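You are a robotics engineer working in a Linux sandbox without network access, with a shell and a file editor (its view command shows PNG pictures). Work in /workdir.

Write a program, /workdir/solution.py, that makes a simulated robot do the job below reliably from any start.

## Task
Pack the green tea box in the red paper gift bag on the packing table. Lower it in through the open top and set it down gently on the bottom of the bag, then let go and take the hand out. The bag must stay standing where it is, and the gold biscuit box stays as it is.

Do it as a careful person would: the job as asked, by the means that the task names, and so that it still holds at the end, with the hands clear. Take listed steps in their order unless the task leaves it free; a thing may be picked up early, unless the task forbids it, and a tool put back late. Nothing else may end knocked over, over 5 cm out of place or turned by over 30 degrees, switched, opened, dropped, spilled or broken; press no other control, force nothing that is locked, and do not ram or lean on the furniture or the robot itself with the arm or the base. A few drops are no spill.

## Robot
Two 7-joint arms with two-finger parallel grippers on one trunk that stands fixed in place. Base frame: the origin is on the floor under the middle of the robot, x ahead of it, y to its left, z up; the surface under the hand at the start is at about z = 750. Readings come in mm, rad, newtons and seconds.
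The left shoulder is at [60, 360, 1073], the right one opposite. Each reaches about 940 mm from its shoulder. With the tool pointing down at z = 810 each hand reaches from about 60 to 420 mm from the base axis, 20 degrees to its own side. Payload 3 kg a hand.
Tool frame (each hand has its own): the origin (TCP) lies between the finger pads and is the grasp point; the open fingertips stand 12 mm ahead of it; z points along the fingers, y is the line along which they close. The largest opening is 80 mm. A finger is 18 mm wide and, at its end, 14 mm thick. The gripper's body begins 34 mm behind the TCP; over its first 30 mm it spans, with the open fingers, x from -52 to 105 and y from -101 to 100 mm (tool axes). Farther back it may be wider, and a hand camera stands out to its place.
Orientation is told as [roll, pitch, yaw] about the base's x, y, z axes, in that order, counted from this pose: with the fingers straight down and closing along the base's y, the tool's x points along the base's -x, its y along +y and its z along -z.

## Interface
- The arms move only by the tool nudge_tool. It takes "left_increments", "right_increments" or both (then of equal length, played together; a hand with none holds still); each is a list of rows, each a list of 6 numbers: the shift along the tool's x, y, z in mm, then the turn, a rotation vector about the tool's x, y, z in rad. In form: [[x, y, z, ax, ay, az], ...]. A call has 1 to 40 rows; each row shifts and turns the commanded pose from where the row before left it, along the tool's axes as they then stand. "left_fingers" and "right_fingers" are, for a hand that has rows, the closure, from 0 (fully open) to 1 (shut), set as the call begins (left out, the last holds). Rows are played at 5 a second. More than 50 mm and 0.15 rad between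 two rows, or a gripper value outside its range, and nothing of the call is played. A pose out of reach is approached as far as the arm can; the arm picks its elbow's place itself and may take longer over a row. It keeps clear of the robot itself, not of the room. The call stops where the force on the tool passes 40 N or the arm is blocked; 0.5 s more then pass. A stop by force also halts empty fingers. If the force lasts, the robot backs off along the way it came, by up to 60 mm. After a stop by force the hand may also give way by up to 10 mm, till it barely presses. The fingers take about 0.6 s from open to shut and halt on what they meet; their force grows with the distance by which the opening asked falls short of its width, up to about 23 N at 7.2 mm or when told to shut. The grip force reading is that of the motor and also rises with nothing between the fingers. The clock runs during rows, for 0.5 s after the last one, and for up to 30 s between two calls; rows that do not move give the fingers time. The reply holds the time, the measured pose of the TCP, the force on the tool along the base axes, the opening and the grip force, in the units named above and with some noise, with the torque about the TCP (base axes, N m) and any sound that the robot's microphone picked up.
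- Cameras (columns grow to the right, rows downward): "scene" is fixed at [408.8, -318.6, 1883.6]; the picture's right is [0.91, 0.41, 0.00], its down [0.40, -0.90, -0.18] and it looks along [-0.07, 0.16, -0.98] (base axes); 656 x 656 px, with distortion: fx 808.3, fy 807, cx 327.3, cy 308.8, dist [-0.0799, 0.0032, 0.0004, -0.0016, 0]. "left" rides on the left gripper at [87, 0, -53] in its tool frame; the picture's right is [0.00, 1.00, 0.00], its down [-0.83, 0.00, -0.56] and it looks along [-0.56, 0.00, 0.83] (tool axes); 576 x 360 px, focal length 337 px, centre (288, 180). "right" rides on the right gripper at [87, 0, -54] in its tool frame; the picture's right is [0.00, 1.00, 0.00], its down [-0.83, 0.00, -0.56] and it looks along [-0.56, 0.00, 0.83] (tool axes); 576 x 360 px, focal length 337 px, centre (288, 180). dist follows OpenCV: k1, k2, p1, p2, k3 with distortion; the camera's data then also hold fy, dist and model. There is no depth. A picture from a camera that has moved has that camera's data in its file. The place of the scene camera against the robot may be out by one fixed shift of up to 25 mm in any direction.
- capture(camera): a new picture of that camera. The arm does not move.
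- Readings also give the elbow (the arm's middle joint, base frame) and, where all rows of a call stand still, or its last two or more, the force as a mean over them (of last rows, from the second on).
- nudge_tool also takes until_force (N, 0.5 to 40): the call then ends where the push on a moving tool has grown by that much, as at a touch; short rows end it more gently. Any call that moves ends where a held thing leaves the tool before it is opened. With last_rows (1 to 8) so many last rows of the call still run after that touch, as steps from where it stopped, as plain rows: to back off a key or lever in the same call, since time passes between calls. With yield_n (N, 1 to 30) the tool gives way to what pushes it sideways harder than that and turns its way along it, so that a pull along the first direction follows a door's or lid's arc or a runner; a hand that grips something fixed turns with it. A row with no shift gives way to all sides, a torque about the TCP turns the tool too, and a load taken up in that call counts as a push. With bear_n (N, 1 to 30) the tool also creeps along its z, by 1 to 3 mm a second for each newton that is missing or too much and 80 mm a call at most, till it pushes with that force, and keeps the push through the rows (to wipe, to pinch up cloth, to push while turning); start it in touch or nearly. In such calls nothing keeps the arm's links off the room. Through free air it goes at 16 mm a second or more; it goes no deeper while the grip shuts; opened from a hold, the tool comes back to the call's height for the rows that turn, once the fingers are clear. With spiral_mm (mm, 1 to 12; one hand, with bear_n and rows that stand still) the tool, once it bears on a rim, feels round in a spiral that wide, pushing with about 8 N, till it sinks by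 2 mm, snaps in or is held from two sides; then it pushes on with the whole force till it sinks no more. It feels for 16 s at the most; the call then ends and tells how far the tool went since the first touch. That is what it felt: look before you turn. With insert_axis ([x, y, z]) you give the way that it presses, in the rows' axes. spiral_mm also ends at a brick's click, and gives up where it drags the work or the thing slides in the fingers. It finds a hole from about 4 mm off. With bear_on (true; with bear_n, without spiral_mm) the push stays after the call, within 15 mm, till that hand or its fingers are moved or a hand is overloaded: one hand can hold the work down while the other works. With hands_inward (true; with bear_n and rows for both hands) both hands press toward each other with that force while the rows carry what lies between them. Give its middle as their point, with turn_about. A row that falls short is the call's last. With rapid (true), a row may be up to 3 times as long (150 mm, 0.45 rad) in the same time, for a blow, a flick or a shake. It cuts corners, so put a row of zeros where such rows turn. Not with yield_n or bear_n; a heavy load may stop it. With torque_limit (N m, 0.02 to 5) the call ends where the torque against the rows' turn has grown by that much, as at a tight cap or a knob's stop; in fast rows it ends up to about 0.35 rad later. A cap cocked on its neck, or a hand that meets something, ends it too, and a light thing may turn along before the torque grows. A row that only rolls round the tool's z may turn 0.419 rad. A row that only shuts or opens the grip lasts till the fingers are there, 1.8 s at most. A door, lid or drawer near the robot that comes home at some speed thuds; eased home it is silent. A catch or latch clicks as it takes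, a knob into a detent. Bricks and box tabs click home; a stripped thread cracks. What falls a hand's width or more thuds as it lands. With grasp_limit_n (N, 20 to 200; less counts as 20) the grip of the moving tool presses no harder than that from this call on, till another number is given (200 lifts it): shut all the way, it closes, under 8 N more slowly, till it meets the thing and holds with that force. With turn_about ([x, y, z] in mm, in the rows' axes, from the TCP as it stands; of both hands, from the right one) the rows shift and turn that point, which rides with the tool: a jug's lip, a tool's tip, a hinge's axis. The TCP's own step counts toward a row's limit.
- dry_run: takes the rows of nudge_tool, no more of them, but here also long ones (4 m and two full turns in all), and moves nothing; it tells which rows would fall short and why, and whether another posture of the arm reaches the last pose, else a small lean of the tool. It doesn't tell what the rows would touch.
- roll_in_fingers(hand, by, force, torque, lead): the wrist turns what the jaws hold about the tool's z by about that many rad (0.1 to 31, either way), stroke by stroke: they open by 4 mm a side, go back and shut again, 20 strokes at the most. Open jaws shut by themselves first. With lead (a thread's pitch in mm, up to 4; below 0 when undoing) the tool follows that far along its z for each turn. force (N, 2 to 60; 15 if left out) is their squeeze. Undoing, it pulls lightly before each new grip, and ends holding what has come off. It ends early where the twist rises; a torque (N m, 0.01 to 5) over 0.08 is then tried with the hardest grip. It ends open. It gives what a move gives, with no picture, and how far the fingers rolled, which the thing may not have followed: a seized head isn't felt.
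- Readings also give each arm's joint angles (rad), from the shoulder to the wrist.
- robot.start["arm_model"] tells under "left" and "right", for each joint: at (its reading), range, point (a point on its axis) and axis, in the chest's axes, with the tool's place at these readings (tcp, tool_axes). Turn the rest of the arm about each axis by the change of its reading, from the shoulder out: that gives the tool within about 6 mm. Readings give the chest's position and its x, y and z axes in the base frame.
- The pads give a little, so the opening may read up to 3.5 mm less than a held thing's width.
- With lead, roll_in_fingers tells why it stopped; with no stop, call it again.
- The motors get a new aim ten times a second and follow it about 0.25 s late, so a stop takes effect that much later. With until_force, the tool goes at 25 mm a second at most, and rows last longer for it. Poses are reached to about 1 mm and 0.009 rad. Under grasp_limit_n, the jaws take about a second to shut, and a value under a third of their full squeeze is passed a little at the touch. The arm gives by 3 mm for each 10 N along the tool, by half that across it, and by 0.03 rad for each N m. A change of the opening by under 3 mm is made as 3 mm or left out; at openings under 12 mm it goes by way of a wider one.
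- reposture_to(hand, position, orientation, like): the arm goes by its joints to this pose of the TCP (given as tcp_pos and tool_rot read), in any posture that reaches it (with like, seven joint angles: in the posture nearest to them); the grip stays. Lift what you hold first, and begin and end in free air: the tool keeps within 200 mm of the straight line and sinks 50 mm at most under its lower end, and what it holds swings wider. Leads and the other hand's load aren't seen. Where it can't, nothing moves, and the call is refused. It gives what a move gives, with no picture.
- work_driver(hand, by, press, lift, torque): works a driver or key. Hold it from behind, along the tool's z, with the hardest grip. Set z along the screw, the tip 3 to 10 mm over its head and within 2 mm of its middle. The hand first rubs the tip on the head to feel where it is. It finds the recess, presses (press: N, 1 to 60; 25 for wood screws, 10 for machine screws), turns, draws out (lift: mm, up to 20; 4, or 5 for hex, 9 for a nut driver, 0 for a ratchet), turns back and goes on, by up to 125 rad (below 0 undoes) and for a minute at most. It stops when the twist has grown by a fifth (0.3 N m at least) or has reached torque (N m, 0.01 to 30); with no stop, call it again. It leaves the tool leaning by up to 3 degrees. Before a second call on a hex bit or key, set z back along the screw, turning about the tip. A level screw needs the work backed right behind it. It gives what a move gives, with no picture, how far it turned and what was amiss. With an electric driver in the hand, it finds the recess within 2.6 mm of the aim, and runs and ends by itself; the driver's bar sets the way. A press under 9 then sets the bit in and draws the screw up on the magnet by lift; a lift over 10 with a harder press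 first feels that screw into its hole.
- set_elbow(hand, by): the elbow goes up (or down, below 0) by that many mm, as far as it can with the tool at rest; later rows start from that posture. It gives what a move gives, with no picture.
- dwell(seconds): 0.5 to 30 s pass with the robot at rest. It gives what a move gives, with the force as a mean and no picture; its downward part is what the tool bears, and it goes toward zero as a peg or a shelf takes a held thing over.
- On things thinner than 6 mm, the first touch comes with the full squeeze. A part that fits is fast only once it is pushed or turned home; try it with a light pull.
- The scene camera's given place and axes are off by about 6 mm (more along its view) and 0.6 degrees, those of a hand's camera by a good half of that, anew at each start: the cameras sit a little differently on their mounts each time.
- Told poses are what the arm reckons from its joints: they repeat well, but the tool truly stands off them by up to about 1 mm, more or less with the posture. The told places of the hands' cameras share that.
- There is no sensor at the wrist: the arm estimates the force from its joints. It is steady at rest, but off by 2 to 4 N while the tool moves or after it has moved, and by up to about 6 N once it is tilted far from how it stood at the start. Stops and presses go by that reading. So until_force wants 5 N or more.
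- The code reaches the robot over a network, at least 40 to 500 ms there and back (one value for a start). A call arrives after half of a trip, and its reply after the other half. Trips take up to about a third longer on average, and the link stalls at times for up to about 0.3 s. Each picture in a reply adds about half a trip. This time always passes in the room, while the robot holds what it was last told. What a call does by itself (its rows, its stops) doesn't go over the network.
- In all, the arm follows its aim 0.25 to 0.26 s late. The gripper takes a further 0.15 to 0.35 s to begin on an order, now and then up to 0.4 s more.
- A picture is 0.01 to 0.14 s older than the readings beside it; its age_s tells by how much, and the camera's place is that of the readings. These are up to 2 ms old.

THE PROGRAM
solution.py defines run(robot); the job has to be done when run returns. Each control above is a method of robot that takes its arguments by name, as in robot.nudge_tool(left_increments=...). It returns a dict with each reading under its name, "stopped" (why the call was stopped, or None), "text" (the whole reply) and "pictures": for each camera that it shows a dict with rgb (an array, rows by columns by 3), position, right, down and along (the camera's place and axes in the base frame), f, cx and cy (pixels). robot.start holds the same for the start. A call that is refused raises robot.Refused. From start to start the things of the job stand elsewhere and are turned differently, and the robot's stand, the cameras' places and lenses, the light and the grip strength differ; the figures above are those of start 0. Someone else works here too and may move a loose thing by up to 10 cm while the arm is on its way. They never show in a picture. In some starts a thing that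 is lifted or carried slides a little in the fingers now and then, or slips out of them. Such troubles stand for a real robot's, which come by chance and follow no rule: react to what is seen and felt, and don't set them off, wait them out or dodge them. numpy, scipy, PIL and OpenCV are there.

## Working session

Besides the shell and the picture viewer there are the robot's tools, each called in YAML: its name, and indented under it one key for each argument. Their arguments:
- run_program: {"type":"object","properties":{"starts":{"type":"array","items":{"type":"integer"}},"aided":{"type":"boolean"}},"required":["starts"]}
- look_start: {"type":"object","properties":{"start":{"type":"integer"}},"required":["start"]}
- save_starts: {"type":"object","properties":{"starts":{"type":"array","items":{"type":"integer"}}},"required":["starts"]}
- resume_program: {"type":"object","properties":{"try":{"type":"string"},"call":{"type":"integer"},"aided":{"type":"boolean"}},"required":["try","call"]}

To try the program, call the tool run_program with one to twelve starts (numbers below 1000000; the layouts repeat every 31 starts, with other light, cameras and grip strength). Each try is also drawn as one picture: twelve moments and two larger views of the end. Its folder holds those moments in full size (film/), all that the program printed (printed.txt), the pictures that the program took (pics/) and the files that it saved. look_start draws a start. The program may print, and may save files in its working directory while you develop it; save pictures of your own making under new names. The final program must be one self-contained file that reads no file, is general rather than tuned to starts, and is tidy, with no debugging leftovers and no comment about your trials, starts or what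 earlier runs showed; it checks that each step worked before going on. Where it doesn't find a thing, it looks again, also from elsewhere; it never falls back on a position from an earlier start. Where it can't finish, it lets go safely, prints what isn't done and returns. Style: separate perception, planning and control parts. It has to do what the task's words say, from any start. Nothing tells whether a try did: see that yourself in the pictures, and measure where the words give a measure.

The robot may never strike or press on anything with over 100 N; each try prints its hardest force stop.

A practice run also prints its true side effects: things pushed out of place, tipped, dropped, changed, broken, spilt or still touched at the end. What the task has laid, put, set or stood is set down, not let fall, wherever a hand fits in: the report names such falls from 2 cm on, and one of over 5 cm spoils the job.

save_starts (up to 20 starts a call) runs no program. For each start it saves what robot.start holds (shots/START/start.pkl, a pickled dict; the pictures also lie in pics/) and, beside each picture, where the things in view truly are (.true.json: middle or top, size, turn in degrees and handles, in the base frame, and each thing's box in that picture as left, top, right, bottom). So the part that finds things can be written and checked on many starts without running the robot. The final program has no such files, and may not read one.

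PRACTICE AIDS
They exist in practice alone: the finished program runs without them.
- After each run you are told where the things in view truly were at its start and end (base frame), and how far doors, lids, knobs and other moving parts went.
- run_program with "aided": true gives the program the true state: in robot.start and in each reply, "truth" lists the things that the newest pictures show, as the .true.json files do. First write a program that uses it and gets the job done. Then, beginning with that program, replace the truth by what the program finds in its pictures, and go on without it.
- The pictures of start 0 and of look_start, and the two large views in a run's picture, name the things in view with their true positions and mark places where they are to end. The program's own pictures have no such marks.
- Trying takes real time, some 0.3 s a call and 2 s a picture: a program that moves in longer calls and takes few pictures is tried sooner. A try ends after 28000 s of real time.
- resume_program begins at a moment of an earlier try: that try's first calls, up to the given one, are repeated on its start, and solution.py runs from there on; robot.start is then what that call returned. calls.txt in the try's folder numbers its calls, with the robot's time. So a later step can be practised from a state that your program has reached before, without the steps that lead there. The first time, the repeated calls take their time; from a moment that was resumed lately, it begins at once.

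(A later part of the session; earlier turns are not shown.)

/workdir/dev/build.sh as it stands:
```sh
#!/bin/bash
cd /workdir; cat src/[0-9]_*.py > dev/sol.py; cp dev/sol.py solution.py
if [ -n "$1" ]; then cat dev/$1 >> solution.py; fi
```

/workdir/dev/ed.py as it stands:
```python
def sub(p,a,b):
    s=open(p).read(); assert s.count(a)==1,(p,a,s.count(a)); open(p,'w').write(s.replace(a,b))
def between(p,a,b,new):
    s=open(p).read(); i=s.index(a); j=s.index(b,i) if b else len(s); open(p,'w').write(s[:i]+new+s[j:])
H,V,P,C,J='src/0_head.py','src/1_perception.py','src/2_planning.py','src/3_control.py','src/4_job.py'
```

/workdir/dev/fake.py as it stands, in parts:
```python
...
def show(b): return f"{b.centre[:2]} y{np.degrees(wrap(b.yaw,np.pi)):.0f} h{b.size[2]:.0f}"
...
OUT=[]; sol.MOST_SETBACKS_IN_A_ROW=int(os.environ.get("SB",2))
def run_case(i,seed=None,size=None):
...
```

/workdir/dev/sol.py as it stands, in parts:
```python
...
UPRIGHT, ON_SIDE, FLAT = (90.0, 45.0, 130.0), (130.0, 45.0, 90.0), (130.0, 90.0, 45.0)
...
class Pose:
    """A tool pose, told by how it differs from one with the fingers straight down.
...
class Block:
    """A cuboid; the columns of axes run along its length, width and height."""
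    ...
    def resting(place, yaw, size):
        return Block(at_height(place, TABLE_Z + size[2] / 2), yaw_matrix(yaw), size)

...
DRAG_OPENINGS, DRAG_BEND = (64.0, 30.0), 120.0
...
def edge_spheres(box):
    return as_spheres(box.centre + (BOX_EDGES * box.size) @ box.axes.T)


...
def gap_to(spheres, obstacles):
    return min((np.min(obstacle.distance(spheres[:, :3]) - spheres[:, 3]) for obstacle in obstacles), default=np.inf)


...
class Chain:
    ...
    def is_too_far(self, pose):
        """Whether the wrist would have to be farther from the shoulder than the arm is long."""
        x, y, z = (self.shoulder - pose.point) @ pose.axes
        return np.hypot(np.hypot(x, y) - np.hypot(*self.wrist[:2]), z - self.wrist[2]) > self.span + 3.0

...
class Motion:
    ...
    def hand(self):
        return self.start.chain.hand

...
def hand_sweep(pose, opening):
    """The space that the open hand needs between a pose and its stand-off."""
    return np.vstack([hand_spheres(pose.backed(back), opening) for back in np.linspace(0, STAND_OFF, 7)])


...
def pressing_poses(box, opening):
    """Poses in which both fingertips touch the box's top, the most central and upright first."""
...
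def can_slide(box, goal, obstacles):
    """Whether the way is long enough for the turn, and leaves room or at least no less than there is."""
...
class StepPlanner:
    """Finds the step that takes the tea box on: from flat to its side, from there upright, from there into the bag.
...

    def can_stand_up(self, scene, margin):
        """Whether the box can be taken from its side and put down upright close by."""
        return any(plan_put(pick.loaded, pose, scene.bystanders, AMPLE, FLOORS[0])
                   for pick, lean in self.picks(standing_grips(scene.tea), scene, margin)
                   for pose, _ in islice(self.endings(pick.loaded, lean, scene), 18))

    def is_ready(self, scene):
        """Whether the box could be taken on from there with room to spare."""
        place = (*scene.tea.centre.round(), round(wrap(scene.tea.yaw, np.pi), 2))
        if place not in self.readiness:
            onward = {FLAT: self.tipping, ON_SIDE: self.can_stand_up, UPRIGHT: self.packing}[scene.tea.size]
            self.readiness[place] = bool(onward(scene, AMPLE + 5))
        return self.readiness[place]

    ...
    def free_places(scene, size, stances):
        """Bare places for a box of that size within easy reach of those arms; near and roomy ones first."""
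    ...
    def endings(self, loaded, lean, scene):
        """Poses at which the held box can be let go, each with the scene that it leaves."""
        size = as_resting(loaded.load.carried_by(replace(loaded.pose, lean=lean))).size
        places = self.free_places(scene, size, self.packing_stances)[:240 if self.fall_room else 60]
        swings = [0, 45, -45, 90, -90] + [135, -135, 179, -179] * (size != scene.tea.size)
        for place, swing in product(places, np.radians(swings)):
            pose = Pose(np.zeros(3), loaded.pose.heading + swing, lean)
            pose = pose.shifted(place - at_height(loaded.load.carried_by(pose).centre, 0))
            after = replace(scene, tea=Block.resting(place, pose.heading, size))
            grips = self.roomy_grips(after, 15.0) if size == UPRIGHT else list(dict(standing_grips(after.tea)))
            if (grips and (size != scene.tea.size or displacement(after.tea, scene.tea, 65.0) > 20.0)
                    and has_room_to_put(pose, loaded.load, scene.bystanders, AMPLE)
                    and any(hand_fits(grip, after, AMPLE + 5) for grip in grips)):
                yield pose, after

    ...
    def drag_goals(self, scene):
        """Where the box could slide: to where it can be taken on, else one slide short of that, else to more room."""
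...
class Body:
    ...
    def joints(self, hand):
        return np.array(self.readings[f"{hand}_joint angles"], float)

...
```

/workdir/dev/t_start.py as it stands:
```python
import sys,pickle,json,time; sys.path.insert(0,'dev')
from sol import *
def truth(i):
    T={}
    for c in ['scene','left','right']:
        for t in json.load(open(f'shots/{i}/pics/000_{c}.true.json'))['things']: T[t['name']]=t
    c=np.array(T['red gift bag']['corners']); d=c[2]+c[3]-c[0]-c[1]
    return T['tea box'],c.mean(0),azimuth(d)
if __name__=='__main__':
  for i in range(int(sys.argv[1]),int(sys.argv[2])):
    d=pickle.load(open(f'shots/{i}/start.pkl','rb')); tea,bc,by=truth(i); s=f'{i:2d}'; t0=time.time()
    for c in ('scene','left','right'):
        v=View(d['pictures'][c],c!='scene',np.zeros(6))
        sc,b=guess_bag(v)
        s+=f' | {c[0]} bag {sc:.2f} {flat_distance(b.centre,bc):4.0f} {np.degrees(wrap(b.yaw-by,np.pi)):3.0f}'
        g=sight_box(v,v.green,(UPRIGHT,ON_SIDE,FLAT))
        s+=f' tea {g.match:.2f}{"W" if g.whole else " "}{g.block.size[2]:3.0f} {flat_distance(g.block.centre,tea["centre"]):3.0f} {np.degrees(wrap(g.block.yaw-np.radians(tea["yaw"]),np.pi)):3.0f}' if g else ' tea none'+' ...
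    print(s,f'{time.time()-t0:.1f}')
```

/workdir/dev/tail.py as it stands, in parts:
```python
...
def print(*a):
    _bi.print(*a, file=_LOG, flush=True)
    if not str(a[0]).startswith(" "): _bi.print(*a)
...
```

```bash
cd /workdir; cat > /tmp/e.py <<'EOF'
import sys; sys.path.insert(0,'dev')
from ed import *
between(P,"    def can_stand_up(","    def is_ready(","")
sub(P,"ON_SIDE: self.can_stand_up","ON_SIDE: self.standing_up")
sub(P,'''        swings = [0, 45, -45, 90, -90] + [135, -135, 179, -179] * (size != scene.tea.size)
        for place, swing in product(places, np.radians(swings)):
            pose = Pose(np.zeros(3), loaded.pose.heading + swing, lean)
''','''        swings = [0, 45, -45, 90, -90] + [135, -135, 179, -179] * (size != scene.tea.size)
        options = sorted(product(enumerate(places), swings), key=lambda option: option[0][0] + abs(option[1]) / 15)
        for (_, place), swing in options:
            pose = Pose(np.zeros(3), loaded.pose.heading + np.radians(swing), lean)
''')
sub(P,'''"""Poses at which the held box can be let go, each with the scene that it leaves."""''','''"""Poses at which the held box can be let go, each with the scene that it leaves; short ways first."""''')
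EOF
python3 /tmp/e.py; bash dev/build.sh; (python3 dev/t_re.py 049_start152 > /tmp/a.txt &  python3 dev/fake.py 0-31 > /tmp/b.txt; wait); cat /tmp/a.txt; cut -c1-200 /tmp/b.txt
```

```text
2 [538.2 641.3 815. ] -83 ['left', 'right'] | Pack l ln22 o28 w70 0s | was Pack h130 l ln22 o28 w70 gap25 room11 waryFalse views4 cpu0
7 [542.3 630.6 815. ] 88 ['left', 'right'] | Move l ln0 o0 w70 to [610. 660.] hd88 3s | was Move h130 l ln0 o0 w70 gap32 to [610. 660.] waryTrue views2 
14 [609.3 662.8 815. ] 88 ['left', 'right'] | Pack l ln22 o28 w70 0s | was Pack h130 l ln22 o28 w70 gap51 room119 waryFalse views7 cpu0
20 [610.5 821.2 795. ] 89 ['left', 'right'] | Move l ln35 o-45 w70 to [594.1 766.7] hd-46 1s | was Move h90 l ln-55 o45 w70 gap22 to [564.2 826.7] waryTrue vie
26 [580.4 809.2 815. ] -46 ['left', 'right'] | Pack l ln22 o28 w70 0s | was Pack h130 l ln22 o28 w70 gap70 room170 waryTrue views7 cpu0
33 [680.8 706.6 795. ] -45 ['left', 'right'] | Move l ln35 o-45 w70 to [624.1 736.6] hd-46 0s | was Move h90 l ln35 o-45 w70 gap28 to [596.2 793.7] waryTrue vie
39 [558.2 831.5 815. ] -45 ['left', 'right'] | Move l ln0 o0 w70 to [610. 750.] hd-45 0s | was Move h130 l ln0 o0 w70 gap59 to [610. 750.] waryTrue views8 
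45 [608.3 751.4 815. ] -45 ['left', 'right'] | Pack l ln22 o28 w70 0s | was Pack h130 l ln22 o28 w70 gap102 room182 waryFalse views12 cp
51 [679.7 583.  795. ] -56 ['left', 'right'] | Move l ln-45 o45 w70 to [626.7 708.8] hd125 0s | was Move h90 l ln0 o0 w70 gap44 to [700. 600.] waryTrue views3 c
57 [698.8 600.7 795. ] -56 ['left', 'right'] | Move l ln-45 o45 w70 to [626.7 708.7] hd125 0s | was Move h90 l ln0 o0 w70 gap58 to [700. 600.] waryTrue views7 c
64 [698.3 600.5 795. ] -11 ['left', 'right'] | Move l ln35 o-45 w70 to [657.1 679. ] hd-56 0s | was Move h90 l ln0 o0 w70 gap57 to [700. 600.] waryTrue views12 
70 [699.  600.8 795. ] -55 ['left', 'right'] | Move l ln-45 o45 w70 to [686.5 618.7] hd126 0s | was Move h90 l ln0 o0 w70 gap59 to [700. 600.] waryTrue views16 
77 [697.6 599.9 795. ] -10 ['left', 'right'] | Move l ln35 o-45 w70 to [626.9 708.9] hd-55 0s | was Move h90 l ln0 o0 w70 gap58 to [700. 600.] waryTrue views21 
83 [698.8 601.3 795. ] -55 ['left', 'right'] | Move l ln-45 o45 w70 to [686.5 618.7] hd126 0s | was Move h90 l ln-55 o45 w70 gap51 to [ 471.1 -163.1] waryTrue v
105 [633.  711.4 795. ] 21 ['left', 'right'] | Move l ln35 o-45 w70 to [661.8 681.5] hd-69 0s | was Move h90 l ln35 o-45 w70 gap20 to [661.8 681.5] waryTrue vie
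111 [673.8 649.  815. ] -70 ['left', 'right'] | Pack l ln22 o28 w70 0s | was Move h130 l ln0 o18 w70 gap66 to [ 506.3 -157.7] waryTrue vi
127 [584.6 740.8 795. ] -1 ['left', 'right'] | Move l ln35 o-45 w70 to [624.  736.5] hd-46 1s | was Move h90 l ln-55 o45 w70 gap15 to [596.  793.5] waryTrue vie
133 [581. 811. 815.] -46 ['left', 'right'] | Pack l ln22 o28 w70 0s | was Pack h130 l ln22 o28 w70 gap50 room173 waryTrue views17 cpu1
 0 [333. -70.] y-90 h130: Pack r ln22 o28 w70 g32 0s | OK 0s
 1 [813. 361.] y45 h130: rep0.6 | Pack l ln22 o28 w70 g39 0s | OK 1s
 2 [ 479. -167.] y-75 h130: Move r ln-50 o18 w70 g39 1s | (up20 d196) | Pack r ln22 o28 w70 g99 0s | OK 1s
 3 [629. 339.] y38 h130: Pack l ln22 o28 w70 g34 0s | OK 1s
 4 [454. -18.] y-41 h130: Pack r ln22 o28 w70 g37 0s | OK 0s
 5 [559. 332.] y30 h130: Pack l ln22 o28 w70 g23 0s | OK 1s
 6 [746.  35.] y-29 h130: Move r ln-20 o0 w70 g32 0s | (up20 d204) | Pack r ln22 o28 w70 g81 0s | OK 1s
 7 [378. 330.] y-90 h130: Pack r ln22 o28 w70 g17 0s | OK 1s
 8 [397. -20.] y-90 h130: Pack r ln22 o28 w70 g28 0s | OK 1s
 9 [638. 140.] y-45 h130: Move r ln0 o0 w70 g87 10s | (up20 d90) | Pack r ln22 o28 w70 g55 0s | OK 11s
10 [731. 359.] y-70 h130: Pack l ln22 o28 w70 g17 0s | OK 1s
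11 [ 453. -154.] y70 h130: Move r ln-35 o18 w70 g15 12s | (up20 d56) | Pack r ln22 o28 w70 g26 0s | OK 13s
12 [470. -90.] y86 h130: Move r ln-20 o18 w54 g1 7s | (up20 d143) | Pack r ln22 o28 w70 g64 0s | rep0.4 | OK 8s
13 [634.  85.] y37 h130: Pack r ln22 o28 w70 g36 0s | OK 0s
14 [480.  -5.] y32 h130: Pack r ln22 o28 w70 g68 0s | OK 0s
15 [582.  55.] y-56 h130: Pack r ln22 o28 w70 g83 0s | OK 1s
16 [584. 335.] y15 h130: Pack l ln22 o28 w54 g12 1s | OK 1s
17 [589. -96.] y69 h130: Move r ln-20 o18 w70 g13 14s | (up20 d104) | Pack r ln22 o28 w70 g27 0s | OK 15s
18 [567.  50.] y-25 h130: Pack r ln22 o28 w70 g52 0s | OK 1s
19 [493. 326.] y-70 h130: Move l ln-35 o0 w70 g39 1s | (up20 d260) | Pack l ln22 o28 w70 g79 0s | OK 2s
20 [ 319. -120.] y-90 h130: Pack r ln22 o28 w70 g40 0s | rep0.3 | OK 1s
21 [566. 319.] y16 h130: Pack l ln22 o28 w70 g60 0s | OK 1s
22 [632.   4.] y43 h130: Pack r ln22 o28 w70 g28 0s | OK 0s
23 [591. 124.] y88 h130: Pack r ln22 o28 w70 g51 0s | OK 1s
24 [515. 140.] y67 h130: Move l ln20 o0 w54 g9 1s | (up20 d150) | Pack r ln22 o28 w70 g43 0s | OK 2s
25 [356. 330.] y-90 h130: Pack r ln22 o28 w70 g27 0s | OK 1s
26 [331. -70.] y-90 h130: Pack r ln22 o28 w70 g32 0s | OK 0s
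27 [ 314. -120.] y-90 h130: Pack r ln22 o28 w70 g46 0s | rep0.2 | OK 1s
28 [538. 642.] y-83 h130: Pack l ln22 o28 w70 g21 0s | OK 0s
29 [593. -32.] y65 h130: Pack r ln22 o28 w70 g21 0s | rep0.3 | OK 1s
30 [524. -60.] y-26 h130: Move r ln0 o-35 w70 g13 11s | (up20 d99) | Pack r ln22 o28 w70 g25 0s | OK 12s
```

```bash
cd /workdir; sed -i 's/\[135, -135, 179, -179\]/[135, -135, 170, -170]/' src/2_planning.py; bash dev/build.sh; ls -la /tmp/many_*; mkdir -p /tmp/old; cp /tmp/many_*.txt /tmp/old/; timeout 570 bash dev/many.sh "3 s" "4 s"
```

```text
-rw-r--r-- 1 agent agent 5582 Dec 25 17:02 /tmp/many_1f.txt
-rw-r--r-- 1 agent agent 4092 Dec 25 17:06 /tmp/many_1s.txt
-rw-r--r-- 1 agent agent 2415 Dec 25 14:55 /tmp/many_1u.txt
-rw-r--r-- 1 agent agent 5598 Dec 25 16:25 /tmp/many_2f.txt
-rw-r--r-- 1 agent agent 3926 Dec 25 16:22 /tmp/many_2s.txt
-rw-r--r-- 1 agent agent 5555 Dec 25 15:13 /tmp/many_3f.txt
-rw-r--r-- 1 agent agent 3668 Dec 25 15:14 /tmp/many_3s.txt
-rw-r--r-- 1 agent agent 5058 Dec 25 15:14 /tmp/many_4f.txt
```

```bash
cd /workdir; cut -c1-260 /tmp/many_3s.txt; echo; cut -c1-260 /tmp/many_4s.txt; echo; cut -c1-260 /tmp/old/many_3s.txt; ps aux | grep fake | head
```

```text
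 0 [ 286. -127.] y-79 h90: Move r ln35 o-45 w70 g7 7s | (up20 d35) | Pack r ln22 o28 w70 g30 0s | OK 8s
 1 [777. 392.] y12 h90: rep0.6 | Drag l g25 18s ln15 [730. 240.] y12 h90 | Move l ln-55 o45 w70 g11 17s | (up20 d92) | Pack l ln22 o28 w70 g42 0s | OK 36s
 2 [ 588. -150.] y-82 h90: Move l ln35 o-45 w70 g36 3s | (up20 d103) | Pack r ln22 o28 w70 g64 0s | OK 4s
 3 [583. 381.] y85 h90: Move l ln-45 o45 w70 g38 12s | (up20 d44) | Pack l ln22 o28 w70 g89 0s | OK 13s
 4 [321. -19.] y71 h90: Move r ln-45 o45 w70 g55 18s | (up20 d57) | Pack r ln22 o28 w70 g65 0s | rep1.5 | OK 19s
 5 [389. 167.] y40 h90: Move l ln-45 o45 w70 g25 85s | (up150 d91) | Pack r ln22 o28 w70 g41 0s | OK 86s
 6 [777.  89.] y-15 h90: Move l ln-45 o45 w70 g33 4s | rep1.0 | (up20 d167) | Pack r ln22 o28 w70 g66 0s | OK 5s
 7 [357. 300.] y-25 h90: Move r ln0 o0 w70 g33 7s | (up20 d56) | Move l ln-45 o45 w70 g49 12s | (up20 d252) | Pack l ln22 o28 w70 g87 0s | OK 20s
 8 [427. -22.] y-50 h90: Move r ln-45 o45 w70 g57 13s | (up20 d69) | Pack r ln22 o28 w70 g86 0s | OK 14s
 9 [662. 156.] y67 h90: Move l ln35 o-45 w70 g33 18s | rep0.9 | (up20 d167) | Pack r ln22 o28 w70 g33 0s | OK 18s
10 [691. 165.] y-86 h90: Drag l g26 14s ln30 [730. 210.] y-86 h90 | Move l ln35 o-45 w70 g15 38s | (up150 d293) | Pack l ln22 o28 w70 g75 0s | OK 53s
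11 [ 442. -184.] y27 h90: Drag l g19 2s ln45 [370. -90.] y27 h90 | Move r ln35 o-45 w70 g40 20s | (up20 d63) | Pack r ln22 o28 w70 g69 0s | OK 23s
12 [ 417. -101.] y44 h90: Drag r g31 2s ln-45 [340. -60.] y44 h90 | Move r ln-45 o45 w70 g14 17s | (up20 d69) | Pack r ln22 o28 w70 g46 0s | OK 20s
13 [702.   5.] y-87 h90: Move l ln35 o-45 w70 g36 1s | (up20 d119) | Pack r ln22 o28 w70 g45 0s | OK 2s
14 [ 376. -201.] y-83 h90: Move r ln-45 o45 w56 g13 20s | (up20 d202) | Pack r ln22 o28 w70 g71 0s | OK 21s
15 [414. -56.] y-64 h90: Move r ln-45 o45 w70 g52 19s | (up20 d57) | Pack r ln22 o28 w70 g36 0s | OK 20s
16 [715. 342.] y8 h90: Move l ln0 o0 w70 g58 3s | (up20 d80) | Move l ln-45 o45 w70 g64 0s | (up20 d33) | Pack l ln22 o28 w70 g89 0s | OK 5s
17 [519. -17.] y2 h90: Move r ln-45 o45 w70 g35 17s | (up20 d15) | Pack r ln22 o28 w70 g31 0s | OK 18s
18 [651.  88.] y17 h90: Move l ln-45 o45 w70 g61 10s | (up20 d28) | Pack r ln22 o28 w70 g13 0s | OK 10s
19 [430. 452.] y-67 h90: Move l ln35 o-45 w70 g21 27s | (up20 d130) | Pack l ln22 o28 w70 g25 0s | OK 28s
20 [ 297. -162.] y-35 h90: Move l ln0 o0 w70 g36 2s | (up20 d103) | Move r ln-45 o45 w70 g19 17s | (up20 d91) | Pack r ln22 o28 w70 g87 0s | OK 20s
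21 [379. 154.] y-69 h90: Move r ln-35 o45 w70 g38 15s | rep0.8 | (up20 d263) | Pack l ln22 o28 w70 g81 0s | OK 15s
22 [602.  85.] y-75 h90: Move l ln-55 o45 w70 g12 1s | (up20 d105) | Pack r ln22 o28 w70 g66 0s | OK 2s
23 [709. 194.] y-62 h90: Move l ln35 o-45 w70 g27 6s | (up20 d156) | Pack r ln22 o28 w70 g68 0s | OK 6s
24 [394.  51.] y37 h90: Move l ln-45 o45 w70 g51 13s | (up20 d61) | Pack l ln22 o28 w70 g33 0s | OK 14s
25 [349. 244.] y75 h90: Move l ln-45 o45 w70 g19 48s | (up150 d274) | Pack l ln22 o28 w70 g94 0s | rep0.7 | OK 49s
26 [ 304. -126.] y-55 h90: Move r ln-35 o45 w70 g7 3s | (up20 d63) | Pack r ln22 o28 w70 g47 0s | OK 4s
27 [ 324. -250.] y57 h90: Move l ln0 o18 w70 g17 2s | (up20 d191) | Move r ln-45 o45 w70 g20 17s | (up20 d90) | Pack r ln22 o28 w70 g87 0s | OK 20s

 0 [292. -64.] y-35 h90: Move r ln0 o0 w70 g43 1s | (up20 d49) | Move r ln-35 o45 w70 g19 9s | (up20 d57) | Pack r ln22 o28 w70 g67 0s | OK 11s
 1 [847. 297.] y6 h90: rep0.6 | Move l ln-45 o45 w70 g6 3s | (up150 d151) | Pack l ln22 o28 w70 g34 1s | OK 4s
 2 [462. -26.] y-54 h90: Move r ln-55 o45 w70 g21 1s | (up20 d154) | Pack r ln22 o28 w70 g98 0s | OK 2s
 3 [574. 480.] y-1 h90: Move l ln-35 o45 w70 g80 9s | (up20 d11) | Pack l ln22 o28 w70 g87 0s | OK 10s
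 4 [525.  -3.] y10 h90: Move r ln-55 o45 w70 g22 20s | (up150 d138) | Pack r ln22 o28 w70 g87 0s | OK 21s
 5 [553. 315.] y42 h90: Move l ln-45 o45 w70 g25 0s | (up20 d135) | Pack l ln22 o28 w70 g95 0s | OK 1s
 6 [772.  52.] y16 h90: Move l ln-45 o45 w56 g18 0s | (up20 d108) | Pack r ln22 o28 w70 g23 0s | OK 1s
 7 [424. 361.] y19 h90: Move r ln-20 o0 w70 g15 22s | (up20 d38) | Move l ln-45 o45 w70 g27 17s | (up20 d139) | Pack l ln22 o28 w70 g89 0s | OK 40s
 8 [426. -42.] y8 h90: Move r ln-45 o45 w70 g61 15s | (up20 d46) | Pack r ln22 o28 w70 g87 0s | OK 16s
 9 [707. 145.] y-10 h90: Move l ln-35 o45 w70 g42 16s | rep1.0 | (up20 d103) | Pack r ln22 o28 w70 g23 0s | OK 17s
10 [859. 307.] y2 h90: Move l ln0 o35 w54 g13 4s | (up20 d260) | Move l ln-35 o45 w70 g56 11s | (up20 d15) | Pack l ln22 o28 w70 g81 0s | OK 15s
11 [ 441. -176.] y22 h90: Drag l g17 2s ln45 [370. -90.] y22 h90 | Move r ln-45 o45 w70 g21 21s | (up20 d116) | Pack r ln22 o28 w70 g46 0s | OK 24s
12 [429.  37.] y-25 h90: Move r ln-45 o45 w70 g49 12s | (up20 d66) | Pack r ln22 o28 w70 g67 0s | OK 13s
13 [720. 105.] y31 h90: Move r ln20 o-35 w70 g14 4s | (up20 d304) | Move r ln-45 o45 w70 g67 17s | (up20 d33) | Pack r ln22 o28 w70 g19 0s | OK 21s
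14 [406. -72.] y23 h90: Move l ln-45 o45 w70 g34 2s | (up20 d166) | Pack r ln22 o28 w70 g53 0s | rep0.8 | OK 3s
15 [512. -89.] y78 h90: Move r ln-45 o45 w70 g62 23s | (up20 d106) | Pack r ln22 o28 w70 g40 0s | rep1.8 | OK 24s
16 [567. 422.] y58 h90: Move l ln-45 o45 w70 g7 1s | (up20 d146) | Pack l ln22 o28 w70 g111 0s | OK 2s
17 [510. -80.] y-82 h90: Move r ln-45 o45 w70 g35 22s | (up20 d22) | Pack r ln22 o28 w70 g25 0s | OK 22s
18 [567. 209.] y-61 h90: Move r ln35 o-45 w70 g41 18s | (up20 d77) | Pack r ln22 o28 w70 g100 0s | OK 19s
19 [319.  75.] y63 h90: Move l ln35 o-45 w70 g10 8s | rep0.7 | (up20 d42) | Pack l ln22 o28 w70 g38 0s | OK 9s
20 [ 328. -179.] y0 h90: Move r ln0 o35 w70 g18 1s | (up20 d108) | Move r ln-45 o45 w70 g17 18s | (up20 d23) | Pack r ln22 o28 w70 g48 0s | rep1.0 | OK 20s
21 [551. 365.] y-24 h90: Move l ln-35 o45 w70 g10 2s | rep0.2 | (up20 d185) | Pack l ln22 o28 w70 g111 0s | OK 3s
22 [463. -71.] y-83 h90: Move r ln-55 o45 w70 g18 1s | (up20 d140) | Pack r ln22 o28 w70 g70 0s | OK 2s
23 [638.  46.] y32 h90: Move r ln0 o0 w70 g17 1s | (up20 d73) | Move l ln-45 o45 w70 g70 9s | (up20 d23) | Pack r ln22 o28 w70 g53 0s | OK 10s
24 [503. 272.] y79 h90: Move l ln-45 o45 w70 g21 1s | (up20 d220) | Pack l ln22 o28 w70 g17 0s | rep2.2 | OK 2s
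25 [391. 358.] y-68 h90: Move l ln-45 o45 w70 g55 33s | (up20 d195) | Pack l ln22 o28 w70 g86 0s | OK 34s
26 [381. -88.] y-37 h90: Move r ln-45 o45 w70 g41 16s | (up20 d158) | Pack r ln22 o28 w70 g85 0s | rep0.9 | OK 17s
27 [ 346. -105.] y79 h90: Move r ln-55 o45 w70 g13 20s | (up20 d135) | Pack r ln22 o28 w70 g81 0s | OK 21s
28 [599. 621.] y53 h90: Move l ln0 o0 w70 g20 2s | (up20 d81) | Move l ln35 o-45 w70 g23 1s | rep2.8 | (up20 d80) | Pack l ln22 o28 w70 g86 0s | OK 5s
29 [646. -21.] y3 h90: Move r ln0 o0 w70 g28 1s | (up20 d22) | Move l ln-45 o45 w70 g121 0s | (up20 d23) | Pack r ln22 o28 w70 g63 0s | OK 2s
30 [586. -16.] y15 h90: Move l ln-35 o45 w70 g14 4s | (up20 d119) | Pack r ln22 o28 w70 g43 0s | OK 5s

 0 [ 286. -127.] y-79 h90: Move r ln-35 o45 w70 g7 1s | (up20 d130) | Pack r ln22 o28 w70 g71 0s | OK 1s
 1 [777. 392.] y12 h90: rep0.6 | Drag l g25 13s ln15 [730. 240.] y12 h90 | Move l ln35 o-45 w70 g25 1s | (up20 d63) | Pack l ln22 o28 w70 g31 0s | OK 14s
 2 [ 588. -150.] y-82 h90: Move r ln-45 o45 w70 g36 1s | (up20 d195) | Pack r ln22 o28 w70 g58 0s | OK 1s
 3 [583. 381.] y85 h90: Move l ln-45 o45 w70 g38 1s | (up20 d81) | Pack l ln22 o28 w70 g89 0s | OK 1s
 4 [321. -19.] y71 h90: Move r ln-45 o45 w70 g55 0s | (up20 d31) | Pack r ln22 o28 w70 g67 0s | OK 1s
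 5 [389. 167.] y40 h90: Move l ln-45 o45 w70 g25 1s | (up150 d91) | Pack r ln22 o28 w70 g41 0s | OK 2s
 6 [777.  89.] y-15 h90: Move r ln-45 o45 w70 g43 1s | rep0.6 | (up20 d146) | Pack r ln22 o28 w70 g86 0s | OK 2s
 7 [357. 300.] y-25 h90: Move r ln0 o0 w70 g33 3s | (up20 d56) | Move l ln-45 o45 w70 g49 1s | (up341 d125) | Pack r ln22 o28 w70 g17 0s | OK 5s
 8 [427. -22.] y-50 h90: Move r ln-45 o45 w70 g57 0s | (up20 d29) | Pack r ln22 o28 w70 g30 0s | OK 1s
 9 [662. 156.] y67 h90: Move l ln-45 o45 w70 g43 2s | (up341 d288) | Pack r ln22 o28 w70 g55 0s | OK 2s
10 [691. 165.] y-86 h90: Drag l g12 22s ln30 [700. 210.] y-86 h90 | Move l ln-35 o18 w70 g13 3s | rep0.6 | (up20 d30) | Move l ln35 o-45 w70 g15 1s | (up150 d293) | Pack l ln22 o28 w70 g75 0s | OK 26s
11 [ 442. -184.] y27 h90: Drag l g19 1s ln45 [370. -90.] y27 h90 | Move r ln-45 o45 w70 g20 1s | (up150 d78) | Pack r ln22 o28 w70 g85 0s | OK 3s
12 [ 417. -101.] y44 h90: Drag r g31 1s ln-45 [340. -60.] y44 h90 | Move r ln-45 o45 w70 g14 1s | (up20 d103) | Pack r ln22 o28 w70 g87 0s | OK 2s
13 [702.   5.] y-87 h90: Move l ln-45 o45 w70 g36 1s | (up341 d187) | Pack r ln22 o28 w70 g43 0s | OK 2s
14 [ 376. -201.] y-83 h90: Move r ln-45 o45 w56 g13 1s | (up20 d202) | Pack r ln22 o28 w70 g71 0s | OK 1s
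15 [414. -56.] y-64 h90: Move r ln-45 o45 w70 g52 0s | (up20 d27) | Pack r ln22 o28 w70 g35 0s | OK 1s
16 [715. 342.] y8 h90: Move l ln0 o0 w70 g58 0s | (up20 d50) | Move l ln-55 o45 w70 g69 1s | (up20 d51) | Pack l ln22 o28 w70 g73 0s | OK 3s
17 [519. -17.] y2 h90: Move r ln-45 o45 w70 g35 0s | (up20 d25) | Pack r ln22 o28 w70 g24 0s | OK 1s
18 [651.  88.] y17 h90: Move l ln-45 o45 w70 g61 1s | (up20 d28) | Pack r ln22 o28 w70 g17 0s | OK 1s
19 [430. 452.] y-67 h90: Move l ln-45 o45 w70 g21 1s | (up341 d125) | Pack l ln22 o28 w70 g24 0s | OK 2s
20 [ 297. -162.] y-35 h90: Move l ln0 o0 w70 g36 1s | (up20 d103) | Move r ln-45 o45 w70 g19 0s | (up20 d22) | Pack r ln22 o28 w70 g73 0s | OK 2s
21 [379. 154.] y-69 h90: Move r ln-35 o45 w70 g38 4s | rep0.8 | (up20 d62) | Pack r ln22 o28 w70 g35 0s | OK 5s
22 [602.  85.] y-75 h90: Move l ln-45 o45 w70 g24 1s | (up341 d18) | Pack r ln22 o28 w70 g77 0s | OK 2s
23 [709. 194.] y-62 h90: Move l ln-45 o45 w70 g43 1s | (up341 d159) | Pack r ln22 o28 w70 g44 0s | OK 2s
24 [394.  51.] y37 h90: Move l ln-45 o45 w70 g51 1s | (up20 d61) | Pack l ln22 o28 w70 g32 0s | OK 1s
25 [349. 244.] y75 h90: Move l ln-45 o45 w70 g19 1s | (up341 d69) | Pack r ln22 o28 w70 g20 0s | OK 2s
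26 [ 304. -126.] y-55 h90: Move r ln-35 o45 w70 g7 0s | (up20 d47) | Pack r ln22 o28 w70 g38 0s | OK 1s
27 [ 324. -250.] y57 h90: Move l ln0 o18 w70 g17 2s | (up20 d86) | Move l ln-35 o45 w70 g20 0s | (up20 d117) | Pack r ln22 o28 w70 g59 0s | OK 3s
28 [364. 213.] y-82 h90: Drag r g17 2s ln-45 [310.  90.] y-82 h90 | Move l ln-45 o45 w70 g27 1s | (up20 d163) | Pack l ln22 o28 w70 g73 0s | OK 3s
29 [607.  24.] y36 h90: Move l ln-35 o45 w70 g99 1s | (up341 d36) | Pack r ln22 o28 w70 g54 0s | OK 2s
30 [463. -80.] y-1 h90: Move r ln-45 o45 w70 g29 1s | (up20 d73) | Pack r ln22 o28 w70 g53 0s | OK 1s
agent    12202  0.0  0.0   7696  3260 ?        S    20:04   0:00 timeout 1500 python3 dev/fake.py 0-31 3 s
agent    12231  0.0  0.0   4320  2632 ?        S    20:13   0:00 grep fake
```

```bash
cd /workdir; (export OMP_NUM_THREADS=1 OPENBLAS_NUM_THREADS=1; timeout 560 python3 dev/fake.py 0-31 3 f > /tmp/many_3f.txt); tail -n 4 /tmp/many_3s.txt | cut -c1-260; cut -c1-300 /tmp/many_3f.txt
```

```text
27 [ 324. -250.] y57 h90: Move l ln0 o18 w70 g17 2s | (up20 d191) | Move r ln-45 o45 w70 g20 17s | (up20 d90) | Pack r ln22 o28 w70 g87 0s | OK 20s
28 [364. 213.] y-82 h90: Drag r g17 3s ln-45 [310.  90.] y-82 h90 | Move l ln-45 o45 w70 g27 23s | (up20 d97) | Pack r ln22 o28 w70 g33 0s | OK 27s
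29 [607.  24.] y36 h90: Move l ln35 o-45 w70 g120 1s | (up20 d75) | Pack r ln22 o28 w70 g30 0s | OK 1s
30 [463. -80.] y-1 h90: Move r ln-45 o45 w70 g29 17s | (up20 d140) | Pack r ln22 o28 w70 g86 0s | OK 17s
 0 [ 286. -127.] y-79 h45: Drag r g27 1s ln15 [340.  30.] y-19 h45 | Tip l g36 0s | rep1.1 | Move r ln35 o-45 w70 g12 18s | (up20 d63) | Pack r ln22 o28 w70 g38 0s | OK 20s
 1 [782. 339.] y-87 h45: rep0.6 | Drag l g13 0s ln15 [670. 210.] y-27 h45 | Tip l g26 0s | rep2.4 | Move l ln0 o0 w70 g20 1s | (up20 d331) | rep1.3 | Move l ln-45 o45 w70 g22 16s | (up20 d68) | Pack l ln22 o28 w70 g25 0s | OK 19s
 2 [ 383. -115.] y-90 h45: Drag l g43 1s ln15 [490. -90.] y-90 h45 | Tip l g41 0s | rep1.2 | Move l ln35 o-45 w70 g40 2s | (up20 d189) | Pack r ln22 o28 w70 g66 0s | rep0.5 | OK 4s
 3 [583. 381.] y85 h45: Drag l g45 1s ln15 [730. 450.] y25 h45 | Tip l g27 0s | Move l ln-45 o45 w70 g32 4s | (up20 d33) | Pack l ln22 o28 w70 g94 0s | OK 6s
 4 [321. -19.] y71 h45: Drag r g71 0s ln15 [370.   0.] y71 h45 | Tip l g41 0s | rep1.1 | Move r ln-45 o45 w70 g28 19s | (up20 d84) | Pack r ln22 o28 w70 g65 0s | OK 21s
 5 [389. 167.] y40 h45: Drag l g19 5s ln45 [310. 270.] y10 h45 | Drag l g26 3s ln30 [340. 570.] y-81 h45 | Setback: no arm finds a way to take the box into the bag. | Setback: no arm finds a way to take the box into the bag. | Not done: the tea box is not packed in the bag. 19s
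 6 [777.  89.] y-15 h45: Drag l g63 0s ln15 [700. 120.] y-15 h45 | Tip l g44 0s | Move l ln-45 o45 w70 g34 4s | rep1.0 | (up20 d175) | Pack r ln22 o28 w70 g63 0s | OK 6s
 7 [357. 300.] y-25 h45: Drag l g17 5s ln-30 [340. 630.] y64 h45 | rep0.7 | Drag l g40 2s ln15 [340. 600.] y64 h45 | Drag l g54 4s ln15 [340. 690.] y34 h45 | Tip l g28 0s | rep0.9 | Move l ln0 o0 w70 g43 4s | (up20 d45) | Move l ln-45 o45 w70 g17 7s | (up20 d33) | Pack l ln22 o28 w70 g87 0s | OK 22s
 8 [427. -22.] y-50 h45: Drag l g22 0s ln15 [340. -30.] y-50 h45 | Tip l g21 0s | Move r ln-45 o45 w70 g59 10s | (up20 d60) | Pack r ln22 o28 w70 g86 0s | OK 11s
 9 [662. 156.] y67 h45: Drag l g19 1s ln15 [580.  90.] y-83 h45 | Drag l g18 0s ln15 [640. 150.] y-53 h45 | Tip l g24 0s | Move r ln0 o0 w70 g22 1s | (up20 d12) | Move l ln-45 o45 w70 g29 10s | (up20 d55) | Pack r ln22 o28 w70 g23 0s | OK 13s
10 [691. 165.] y-86 h45: Drag l g16 4s ln45 [730. 210.] y-86 h45 | Setback: no arm finds a way to take the box into the bag. | Setback: no arm finds a way to take the box into the bag. | Not done: the tea box is not packed in the bag. 12s
11 [ 432. -125.] y-87 h45: Drag l g34 1s ln15 [ 340. -120.] y-57 h45 | rep1.4 | Tip l g33 0s | Move r ln-45 o45 w70 g49 14s | (up20 d53) | Pack r ln22 o28 w70 g30 0s | OK 16s
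12 [ 417. -101.] y44 h45: Drag r g19 1s ln-30 [340.   0.] y14 h45 | Tip r g59 0s | rep0.3 | Move r ln-45 o45 w70 g31 15s | (up20 d70) | Pack r ln22 o28 w70 g74 0s | rep0.6 | OK 17s
13 [745.  41.] y-73 h45: Drag l g44 0s ln15 [700. 180.] y-43 h45 | Tip l g28 0s | Move l ln35 o-45 w70 g29 2s | (up20 d48) | Pack r ln22 o28 w70 g45 0s | OK 3s
14 [467.  51.] y-64 h45: Tip l g40 0s | rep0.7 | Move l ln-35 o45 w70 g44 6s | rep1.2 | (up20 d188) | Pack r ln22 o28 w70 g50 0s | OK 8s
15 [414. -56.] y-64 h45: Tip l g38 0s | Move r ln-45 o45 w70 g32 22s | (up20 d42) | Pack r ln22 o28 w70 g36 0s | OK 23s
16 [715. 342.] y8 h45: Tip l g11 0s | Move l ln0 o0 w70 g89 7s | (up20 d29) | Move l ln-45 o45 w70 g26 0s | (up20 d43) | Pack l ln22 o28 w70 g73 0s | OK 8s
17 [519. -17.] y2 h45: Drag r g14 0s ln15 [340. -30.] y2 h45 | Tip l g35 0s | rep1.1 | Move r ln-45 o45 w70 g28 17s | (up20 d44) | Pack r ln22 o28 w70 g86 0s | OK 18s
18 [651.  88.] y17 h45: Drag l g20 1s ln15 [670. 150.] y17 h45 | Tip l g31 0s | Move r ln35 o-45 w70 g14 15s | (up20 d111) | Pack r ln22 o28 w70 g96 0s | OK 17s
19 [455. 344.] y18 h45: Drag l g26 1s ln15 [640. 480.] y18 h45 | rep0.5 | Tip l g13 0s | Move l ln35 o-45 w70 g17 1s | (up20 d48) | Pack l ln22 o28 w70 g78 0s | OK 3s
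20 [ 297. -162.] y-35 h45: Drag l g20 1s ln-15 [340. -90.] y-5 h45 | Tip l g32 0s | rep0.9 | Move r ln-35 o45 w70 g12 5s | (up20 d50) | Pack r ln22 o28 w70 g68 0s | OK 7s
21 [707. 383.] y-26 h45: Drag l g31 0s ln15 [670. 450.] y-26 h45 | Tip l g24 0s | Move l ln35 o-45 w70 g18 1s | (up20 d85) | Pack l ln22 o28 w70 g63 1s | rep1.3 | OK 3s
22 [602.  85.] y-75 h45: Tip l g12 0s | rep0.9 | Move l ln-45 o45 w70 g20 2s | (up20 d155) | Pack r ln22 o28 w70 g65 0s | OK 3s
23 [709. 194.] y-62 h45: Drag l g70 0s ln15 [700. 150.] y-62 h45 | Tip l g41 0s | rep0.7 | Move l ln-35 o45 w70 g30 6s | (up20 d44) | Pack r ln22 o28 w70 g68 0s | OK 8s
24 [394.  51.] y37 h45: Drag l g13 1s ln15 [340. -30.] y7 h45 | rep0.9 | Tip l g34 0s | Move l ln-35 o45 w70 g16 9s | (up20 d36) | Pack r ln22 o28 w70 g21 0s | OK 12s
25 [349. 244.] y75 h45: Drag l g13 1s ln-30 [340. 570.] y15 h45 | rep0.8 | Tip l g36 0s | rep1.3 | Move l ln-45 o45 w70 g28 4s | (up150 d34) | Pack l ln22 o28 w70 g92 0s | rep0.9 | OK 6s
26 [ 304. -126.] y-55 h45: Drag r g17 1s ln-15 [340.   0.] y-25 h45 | Tip l g24 0s | Move r ln0 o0 w70 g45 1s | (up20 d73) | Move r ln-45 o45 w70 g31 15s | (up20 d42) | Pack r ln22 o28 w70 g36 1s | OK 18s
27 [ 324. -250.] y57 h45: Drag l g14 1s ln-15 [340. -90.] y-3 h45 | Tip l g30 0s | Move r ln0 o18 w70 g28 1s | (up20 d81) | Move r ln-45 o45 w70 g20 17s | (up20 d59) | Pack r ln22 o28 w70 g59 0s | OK 20s
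28 [558. 682.] y84 h45: Drag l g39 0s ln15 [670. 660.] y54 h45 | Tip l g26 0s | Move l ln0 o0 w70 g41 2s | (up20 d37) | Move l ln35 o-45 w70 g17 0s | (up20 d33) | Pack l ln22 o28 w70 g86 0s | rep2.7 | OK 4s
29 [607.  24.] y36 h45: Tip r g13 0s | Move l ln-45 o45 w70 g46 0s | (up20 d104) | Pack r ln22 o28 w70 g37 0s | OK 2s
30 [463. -80.] y-1 h45: Drag r g14 1s ln15 [340. -30.] y-1 h45 | rep0.2 | Tip l g35 0s | rep1.2 | Move r ln-45 o45 w70 g29 16s | (up20 d94) | rep0.8 | Pack r ln22 o28 w70 g36 1s | OK 19s
```

```bash
cd /workdir; grep "^ 5 \|^10 " /tmp/old/many_3f.txt | cut -c1-300; grep -c "OK" /tmp/old/many_*f.txt; awk 'length>120{print FILENAME": "FNR}' src/*.py; python3 -m pyflakes dev/sol.py 2>&1 | head; sed -n '/^class StepPlanner/,/def stroking/p' src/2_planning.py
```

```text
 5 [389. 167.] y40 h45: Drag l g19 5s ln45 [310. 270.] y10 h45 | Drag r g18 1s ln15 [370. 210.] y-20 h45 | Tip l g21 0s | Move l ln0 o0 w70 g62 3s | (up20 d16) | Move l ln0 o0 w70 g37 11s | (up20 d0) | Move l ln-45 o45 w70 g30 2s | (up341 d167) | Pack l ln22 o28 w70 g40 0s | OK 23s
10 [691. 165.] y-86 h45: Drag l g16 4s ln45 [730. 210.] y-86 h45 | Setback: no arm finds a way to take the box into the bag. | Setback: no arm finds a way to take the box into the bag. | Not done: the tea box is not packed in the bag. 24s
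/tmp/old/many_1f.txt:30
/tmp/old/many_2f.txt:30
/tmp/old/many_3f.txt:30
/tmp/old/many_4f.txt:29
python3.13: No module named pyflakes
class StepPlanner:
    """Finds the step that takes the tea box on: from flat to its side, from there upright, from there into the bag.

    Where there is no room or no reach for that, the box is first shifted to a place that has both.
    """

    def __init__(self, stances, packers, fall_room=None):
        self.stances, self.packers, self.fall_room = stances, packers, fall_room
        self.packing_stances = [stance for stance in stances if stance.chain.hand in packers]
        self.readiness = {}

    def next_step(self, scene, wary):
        """Ways that leave the box room to fall come first; if wary, it is even shifted for the sake of that room."""
        planners = [StepPlanner(self.stances, self.packers, room) for room in FALL_ROOMS] + [self]
        if scene.tea.size == FLAT:
            plans = [self.tipping, self.dragging]
        elif scene.tea.size == ON_SIDE:
            plans = [planner.standing_up for planner in planners] + [self.shifting, self.dragging]
        elif wary:
            plans = [plan for planner in planners for plan in (planner.packing, planner.shifting)]
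        else:
            plans = [planner.packing for planner in planners] + [planner.shifting for planner in planners]
        return first_of(plan(scene, margin) for margins in MARGINS for plan in plans for margin in margins)

    def roomy_grips(self, scene, spare=0.0):
        """The grips for packing that leave the room to fall that is asked for, the widest and roomiest first."""
        rooms = {grip: room_to_fall(grip, scene) for grip in packing_grips(scene.tea)}
        grips = [grip for grip in rooms if not self.fall_room or rooms[grip] > self.fall_room + spare]
        return sorted(grips, key=lambda grip: (-grip.opening, -rooms[grip]))

    def is_ready(self, scene):
        """Whether the box could be taken on from there with room to spare."""
        place = (*scene.tea.centre.round(), round(wrap(scene.tea.yaw, np.pi), 2))
        if place not in self.readiness:
            onward = {FLAT: self.tipping, ON_SIDE: self.standing_up, UPRIGHT: self.packing}[scene.tea.size]
            self.readiness[place] = bool(onward(scene, AMPLE + 5))
        return self.readiness[place]

    @staticmethod
    def free_places(scene, size, stances):
        """Bare places for a box of that size within easy reach of those arms; near and roomy ones first."""
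        places = level_grid(30.0, TABLE_Z).reshape(-1, 3)
        reach = cdist(places[:, :2], [stance.chain.shoulder[:2] for stance in stances])
        room = np.min([thing.distance(places) for thing in scene.bystanders], axis=0) - np.hypot(*size[:2]) / 2
        crowding = np.interp(room, (0.0, 60.0, 130.0), (270.0, 90.0, 0.0))
        cost = np.linalg.norm(places - scene.tea.centre, axis=1) + crowding
        usable = np.any((reach > 330) & (reach < 690), axis=1) & (room > 5.0)
        return places[usable][np.argsort(cost[usable])]

    def packing(self, scene, margin):
        for stance, grip in product(self.packing_stances, self.roomy_grips(scene)):
            pick = plan_pick(stance, grip, scene, margin)
            lift = pick and plan_lift(pick.loaded, scene.bystanders)
            if lift and plan_packing(lift.end, scene):
                return Pack(pick, lift)
        return None

    def picks(self, grips, scene, margin):
        """The first few picks from each stance with those grips, each with its lean for letting go."""
        for stance in self.stances:
            picks = ((plan_pick(stance, grip, scene, margin), lean) for grip, lean in grips)
            yield from islice((pair for pair in picks if pair[0]), 3)

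    def endings(self, loaded, lean, scene):
        """Poses at which the held box can be let go, each with the scene that it leaves; short ways first."""
        size = as_resting(loaded.load.carried_by(replace(loaded.pose, lean=lean))).size
        places = self.free_places(scene, size, self.packing_stances)[:240 if self.fall_room else 60]
        swings = [0, 45, -45, 90, -90] + [135, -135, 170, -170] * (size != scene.tea.size)
        options = sorted(product(enumerate(places), swings), key=lambda option: option[0][0] + abs(option[1]) / 15)
        for (_, place), swing in options:
            pose = Pose(np.zeros(3), loaded.pose.heading + np.radians(swing), lean)
            pose = pose.shifted(place - at_height(loaded.load.carried_by(pose).centre, 0))
            after = replace(scene, tea=Block.resting(place, pose.heading, size))
            grips = self.roomy_grips(after, 15.0) if size == UPRIGHT else list(dict(standing_grips(after.tea)))
            if (grips and (size != scene.tea.size or displacement(after.tea, scene.tea, 65.0) > 20.0)
                    and has_room_to_put(pose, loaded.load, scene.bystanders, AMPLE)
                    and any(hand_fits(grip, after, AMPLE + 5) for grip in grips)):
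                yield pose, after

    def moving(self, grips, scene, margin):
        choices = ((pick, *ending) for pick, lean in self.picks(grips, scene, margin)
                   for ending in islice(self.endings(pick.loaded, lean, scene), 70))
        floors = FLOORS[:1] if self.fall_room else FLOORS
        for floor, same_choices in zip(floors, tee(choices, len(floors))):
            for pick, pose, after in same_choices:
                carry = plan_put(pick.loaded, pose, scene.bystanders, AMPLE, floor)
                if carry and self.is_ready(after):
                    return Move(pick, carry)
        return None

    def shifting(self, scene, margin):
        return self.moving(shifting_grips(scene.tea), scene, margin)

    def standing_up(self, scene, margin):
        return self.moving(standing_grips(scene.tea), scene, margin)

    def stroking(self, way, opening, scene, margin):
```

```bash
cat > /tmp/t5.py <<'EOF'
import sys; sys.path.insert(0,'dev')
import fake
from fake import *
class Stop(Exception): pass
orig=StepPlanner.next_step
def ns(self,scene,wary):
    st=orig(self,scene,wary)
    if not st:
        print('stuck',show(scene.tea),[ (s.chain.hand[0],s.joints.round(1).tolist()) for s in self.stances])
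        for m in (12,1,-8):
            pr=[(o,p) for o in DRAG_OPENINGS for p in pressing_poses(scene.tea,o) if not all(s.chain.is_too_far(p) for s in self.stances) and gap_to(hand_sweep(p,o),scene.bystanders)>m]
            print(m,'presses',len(pr))
        G=list(islice(self.drag_goals(scene),40)); print('goals',[show(g) for g in G])
        print('gap',[gap_to(edge_spheres(scene.tea),[o]) for o in scene.bystanders])
        F=self.free_places(scene,FLAT,self.stances)[:150]; print(len(F),F[:20,:2].tolist())
        print('slide',sum(can_slide(scene.tea,Block.resting(p,scene.tea.yaw+t,FLAT),scene.bystanders) for p in F for t in np.radians([0,30,-30,60,-60,89])))
        print('ready',[(p[:2].tolist(),t) for p in F for t in [0,30,-30,60,-60,89] if self.is_ready(replace(scene,tea=Block.resting(p,scene.tea.yaw+np.radians(t),FLAT)))][:20])
        raise Stop
    return st
StepPlanner.next_step=ns
try: run_case(int(sys.argv[1]),3,FLAT)
except Stop: print(OUT)
EOF
cd /workdir; python3 /tmp/t5.py 5; python3 /tmp/t5.py 10
```

```text
stuck [340. 570.] y-81 h45 [('l', [-0.1, -0.5, -0.7, 2.3, 0.1, 1.5, 1.0]), ('r', [0.3, -0.7, -0.1, 2.0, -0.1, 1.8, 0.7]), ('r', [-0.1, -0.7, 0.1, 2.0, 0.1, 1.8, 0.5]), ('r', [-0.6, -0.7, 0.4, 2.0, 0.3, 1.8, 0.3]), ('r', [0.4, -0.7, -0.2, 2.0, -0.1, 1.8, 0.7])]
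12 presses 426
1 presses 462
-8 presses 484
goals []
gap [np.float64(375.14841195621847), np.float64(277.02507679311043), np.float64(69.6790542602539)]
51 [[340.0, 570.0], [340.0, 540.0], [340.0, 600.0], [310.0, 600.0], [340.0, 630.0], [370.0, 570.0], [310.0, 630.0], [370.0, 540.0], [370.0, 600.0], [370.0, 510.0], [370.0, 630.0], [370.0, 480.0], [340.0, 270.0], [640.0, 450.0], [640.0, 420.0], [610.0, 420.0], [610.0, 450.0], [340.0, 240.0], [670.0, 450.0], [640.0, 480.0]]
slide 82
ready [([640.0, 450.0], 60), ([640.0, 450.0], 89), ([640.0, 420.0], 60), ([640.0, 420.0], 89), ([610.0, 420.0], 89), ([610.0, 450.0], 60), ([670.0, 450.0], 89), ([640.0, 390.0], 89), ([670.0, 420.0], 60), ([670.0, 420.0], 89), ([640.0, 510.0], 89), ([670.0, 390.0], 60), ([700.0, 450.0], 89), ([640.0, 360.0], 89), ([670.0, 360.0], 60)]
['Drag l g19 5s ln45 [310. 270.] y10 h45', 'Drag l g26 3s ln30 [340. 570.] y-81 h45']
stuck [730. 210.] y-86 h45 [('l', [-0.5, 0.0, 0.8, 2.0, -0.3, 0.7, -2.6]), ('r', [0.8, -0.7, -0.1, 2.0, -0.1, 1.8, -0.2]), ('l', [0.0, 0.0, 0.3, 2.0, -0.2, 0.7, -2.7]), ('l', [-0.5, 0.0, 0.8, 2.0, -0.3, 0.7, -2.6]), ('l', [0.5, 0.0, -0.2, 2.0, -0.2, 0.7, -2.7]), ('r', [0.5, -0.7, 0.0, 2.0, 0.0, 1.8, -0.3]), ('r', [-0.0, -0.7, 0.3, 2.0, 0.2, 1.8, -0.6]), ('r', [1.0, -0.7, -0.3, 2.0, -0.2, 1.8, -0.1])]
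12 presses 274
1 presses 311
-8 presses 341
goals []
gap [np.float64(90.27587725315465), np.float64(83.7663347016287), np.float64(70.4472427368164)]
39 [[730.0, 210.0], [730.0, 240.0], [700.0, 210.0], [700.0, 240.0], [700.0, 180.0], [700.0, 150.0], [700.0, 120.0], [730.0, 270.0], [670.0, 60.0], [700.0, -120.0], [520.0, 330.0], [520.0, 360.0], [490.0, 360.0], [490.0, 330.0], [700.0, -150.0], [670.0, -60.0], [460.0, 360.0], [700.0, 570.0], [400.0, 360.0], [430.0, 360.0]]
slide 61
ready []
['Drag l g16 4s ln45 [730. 210.] y-86 h45']
```

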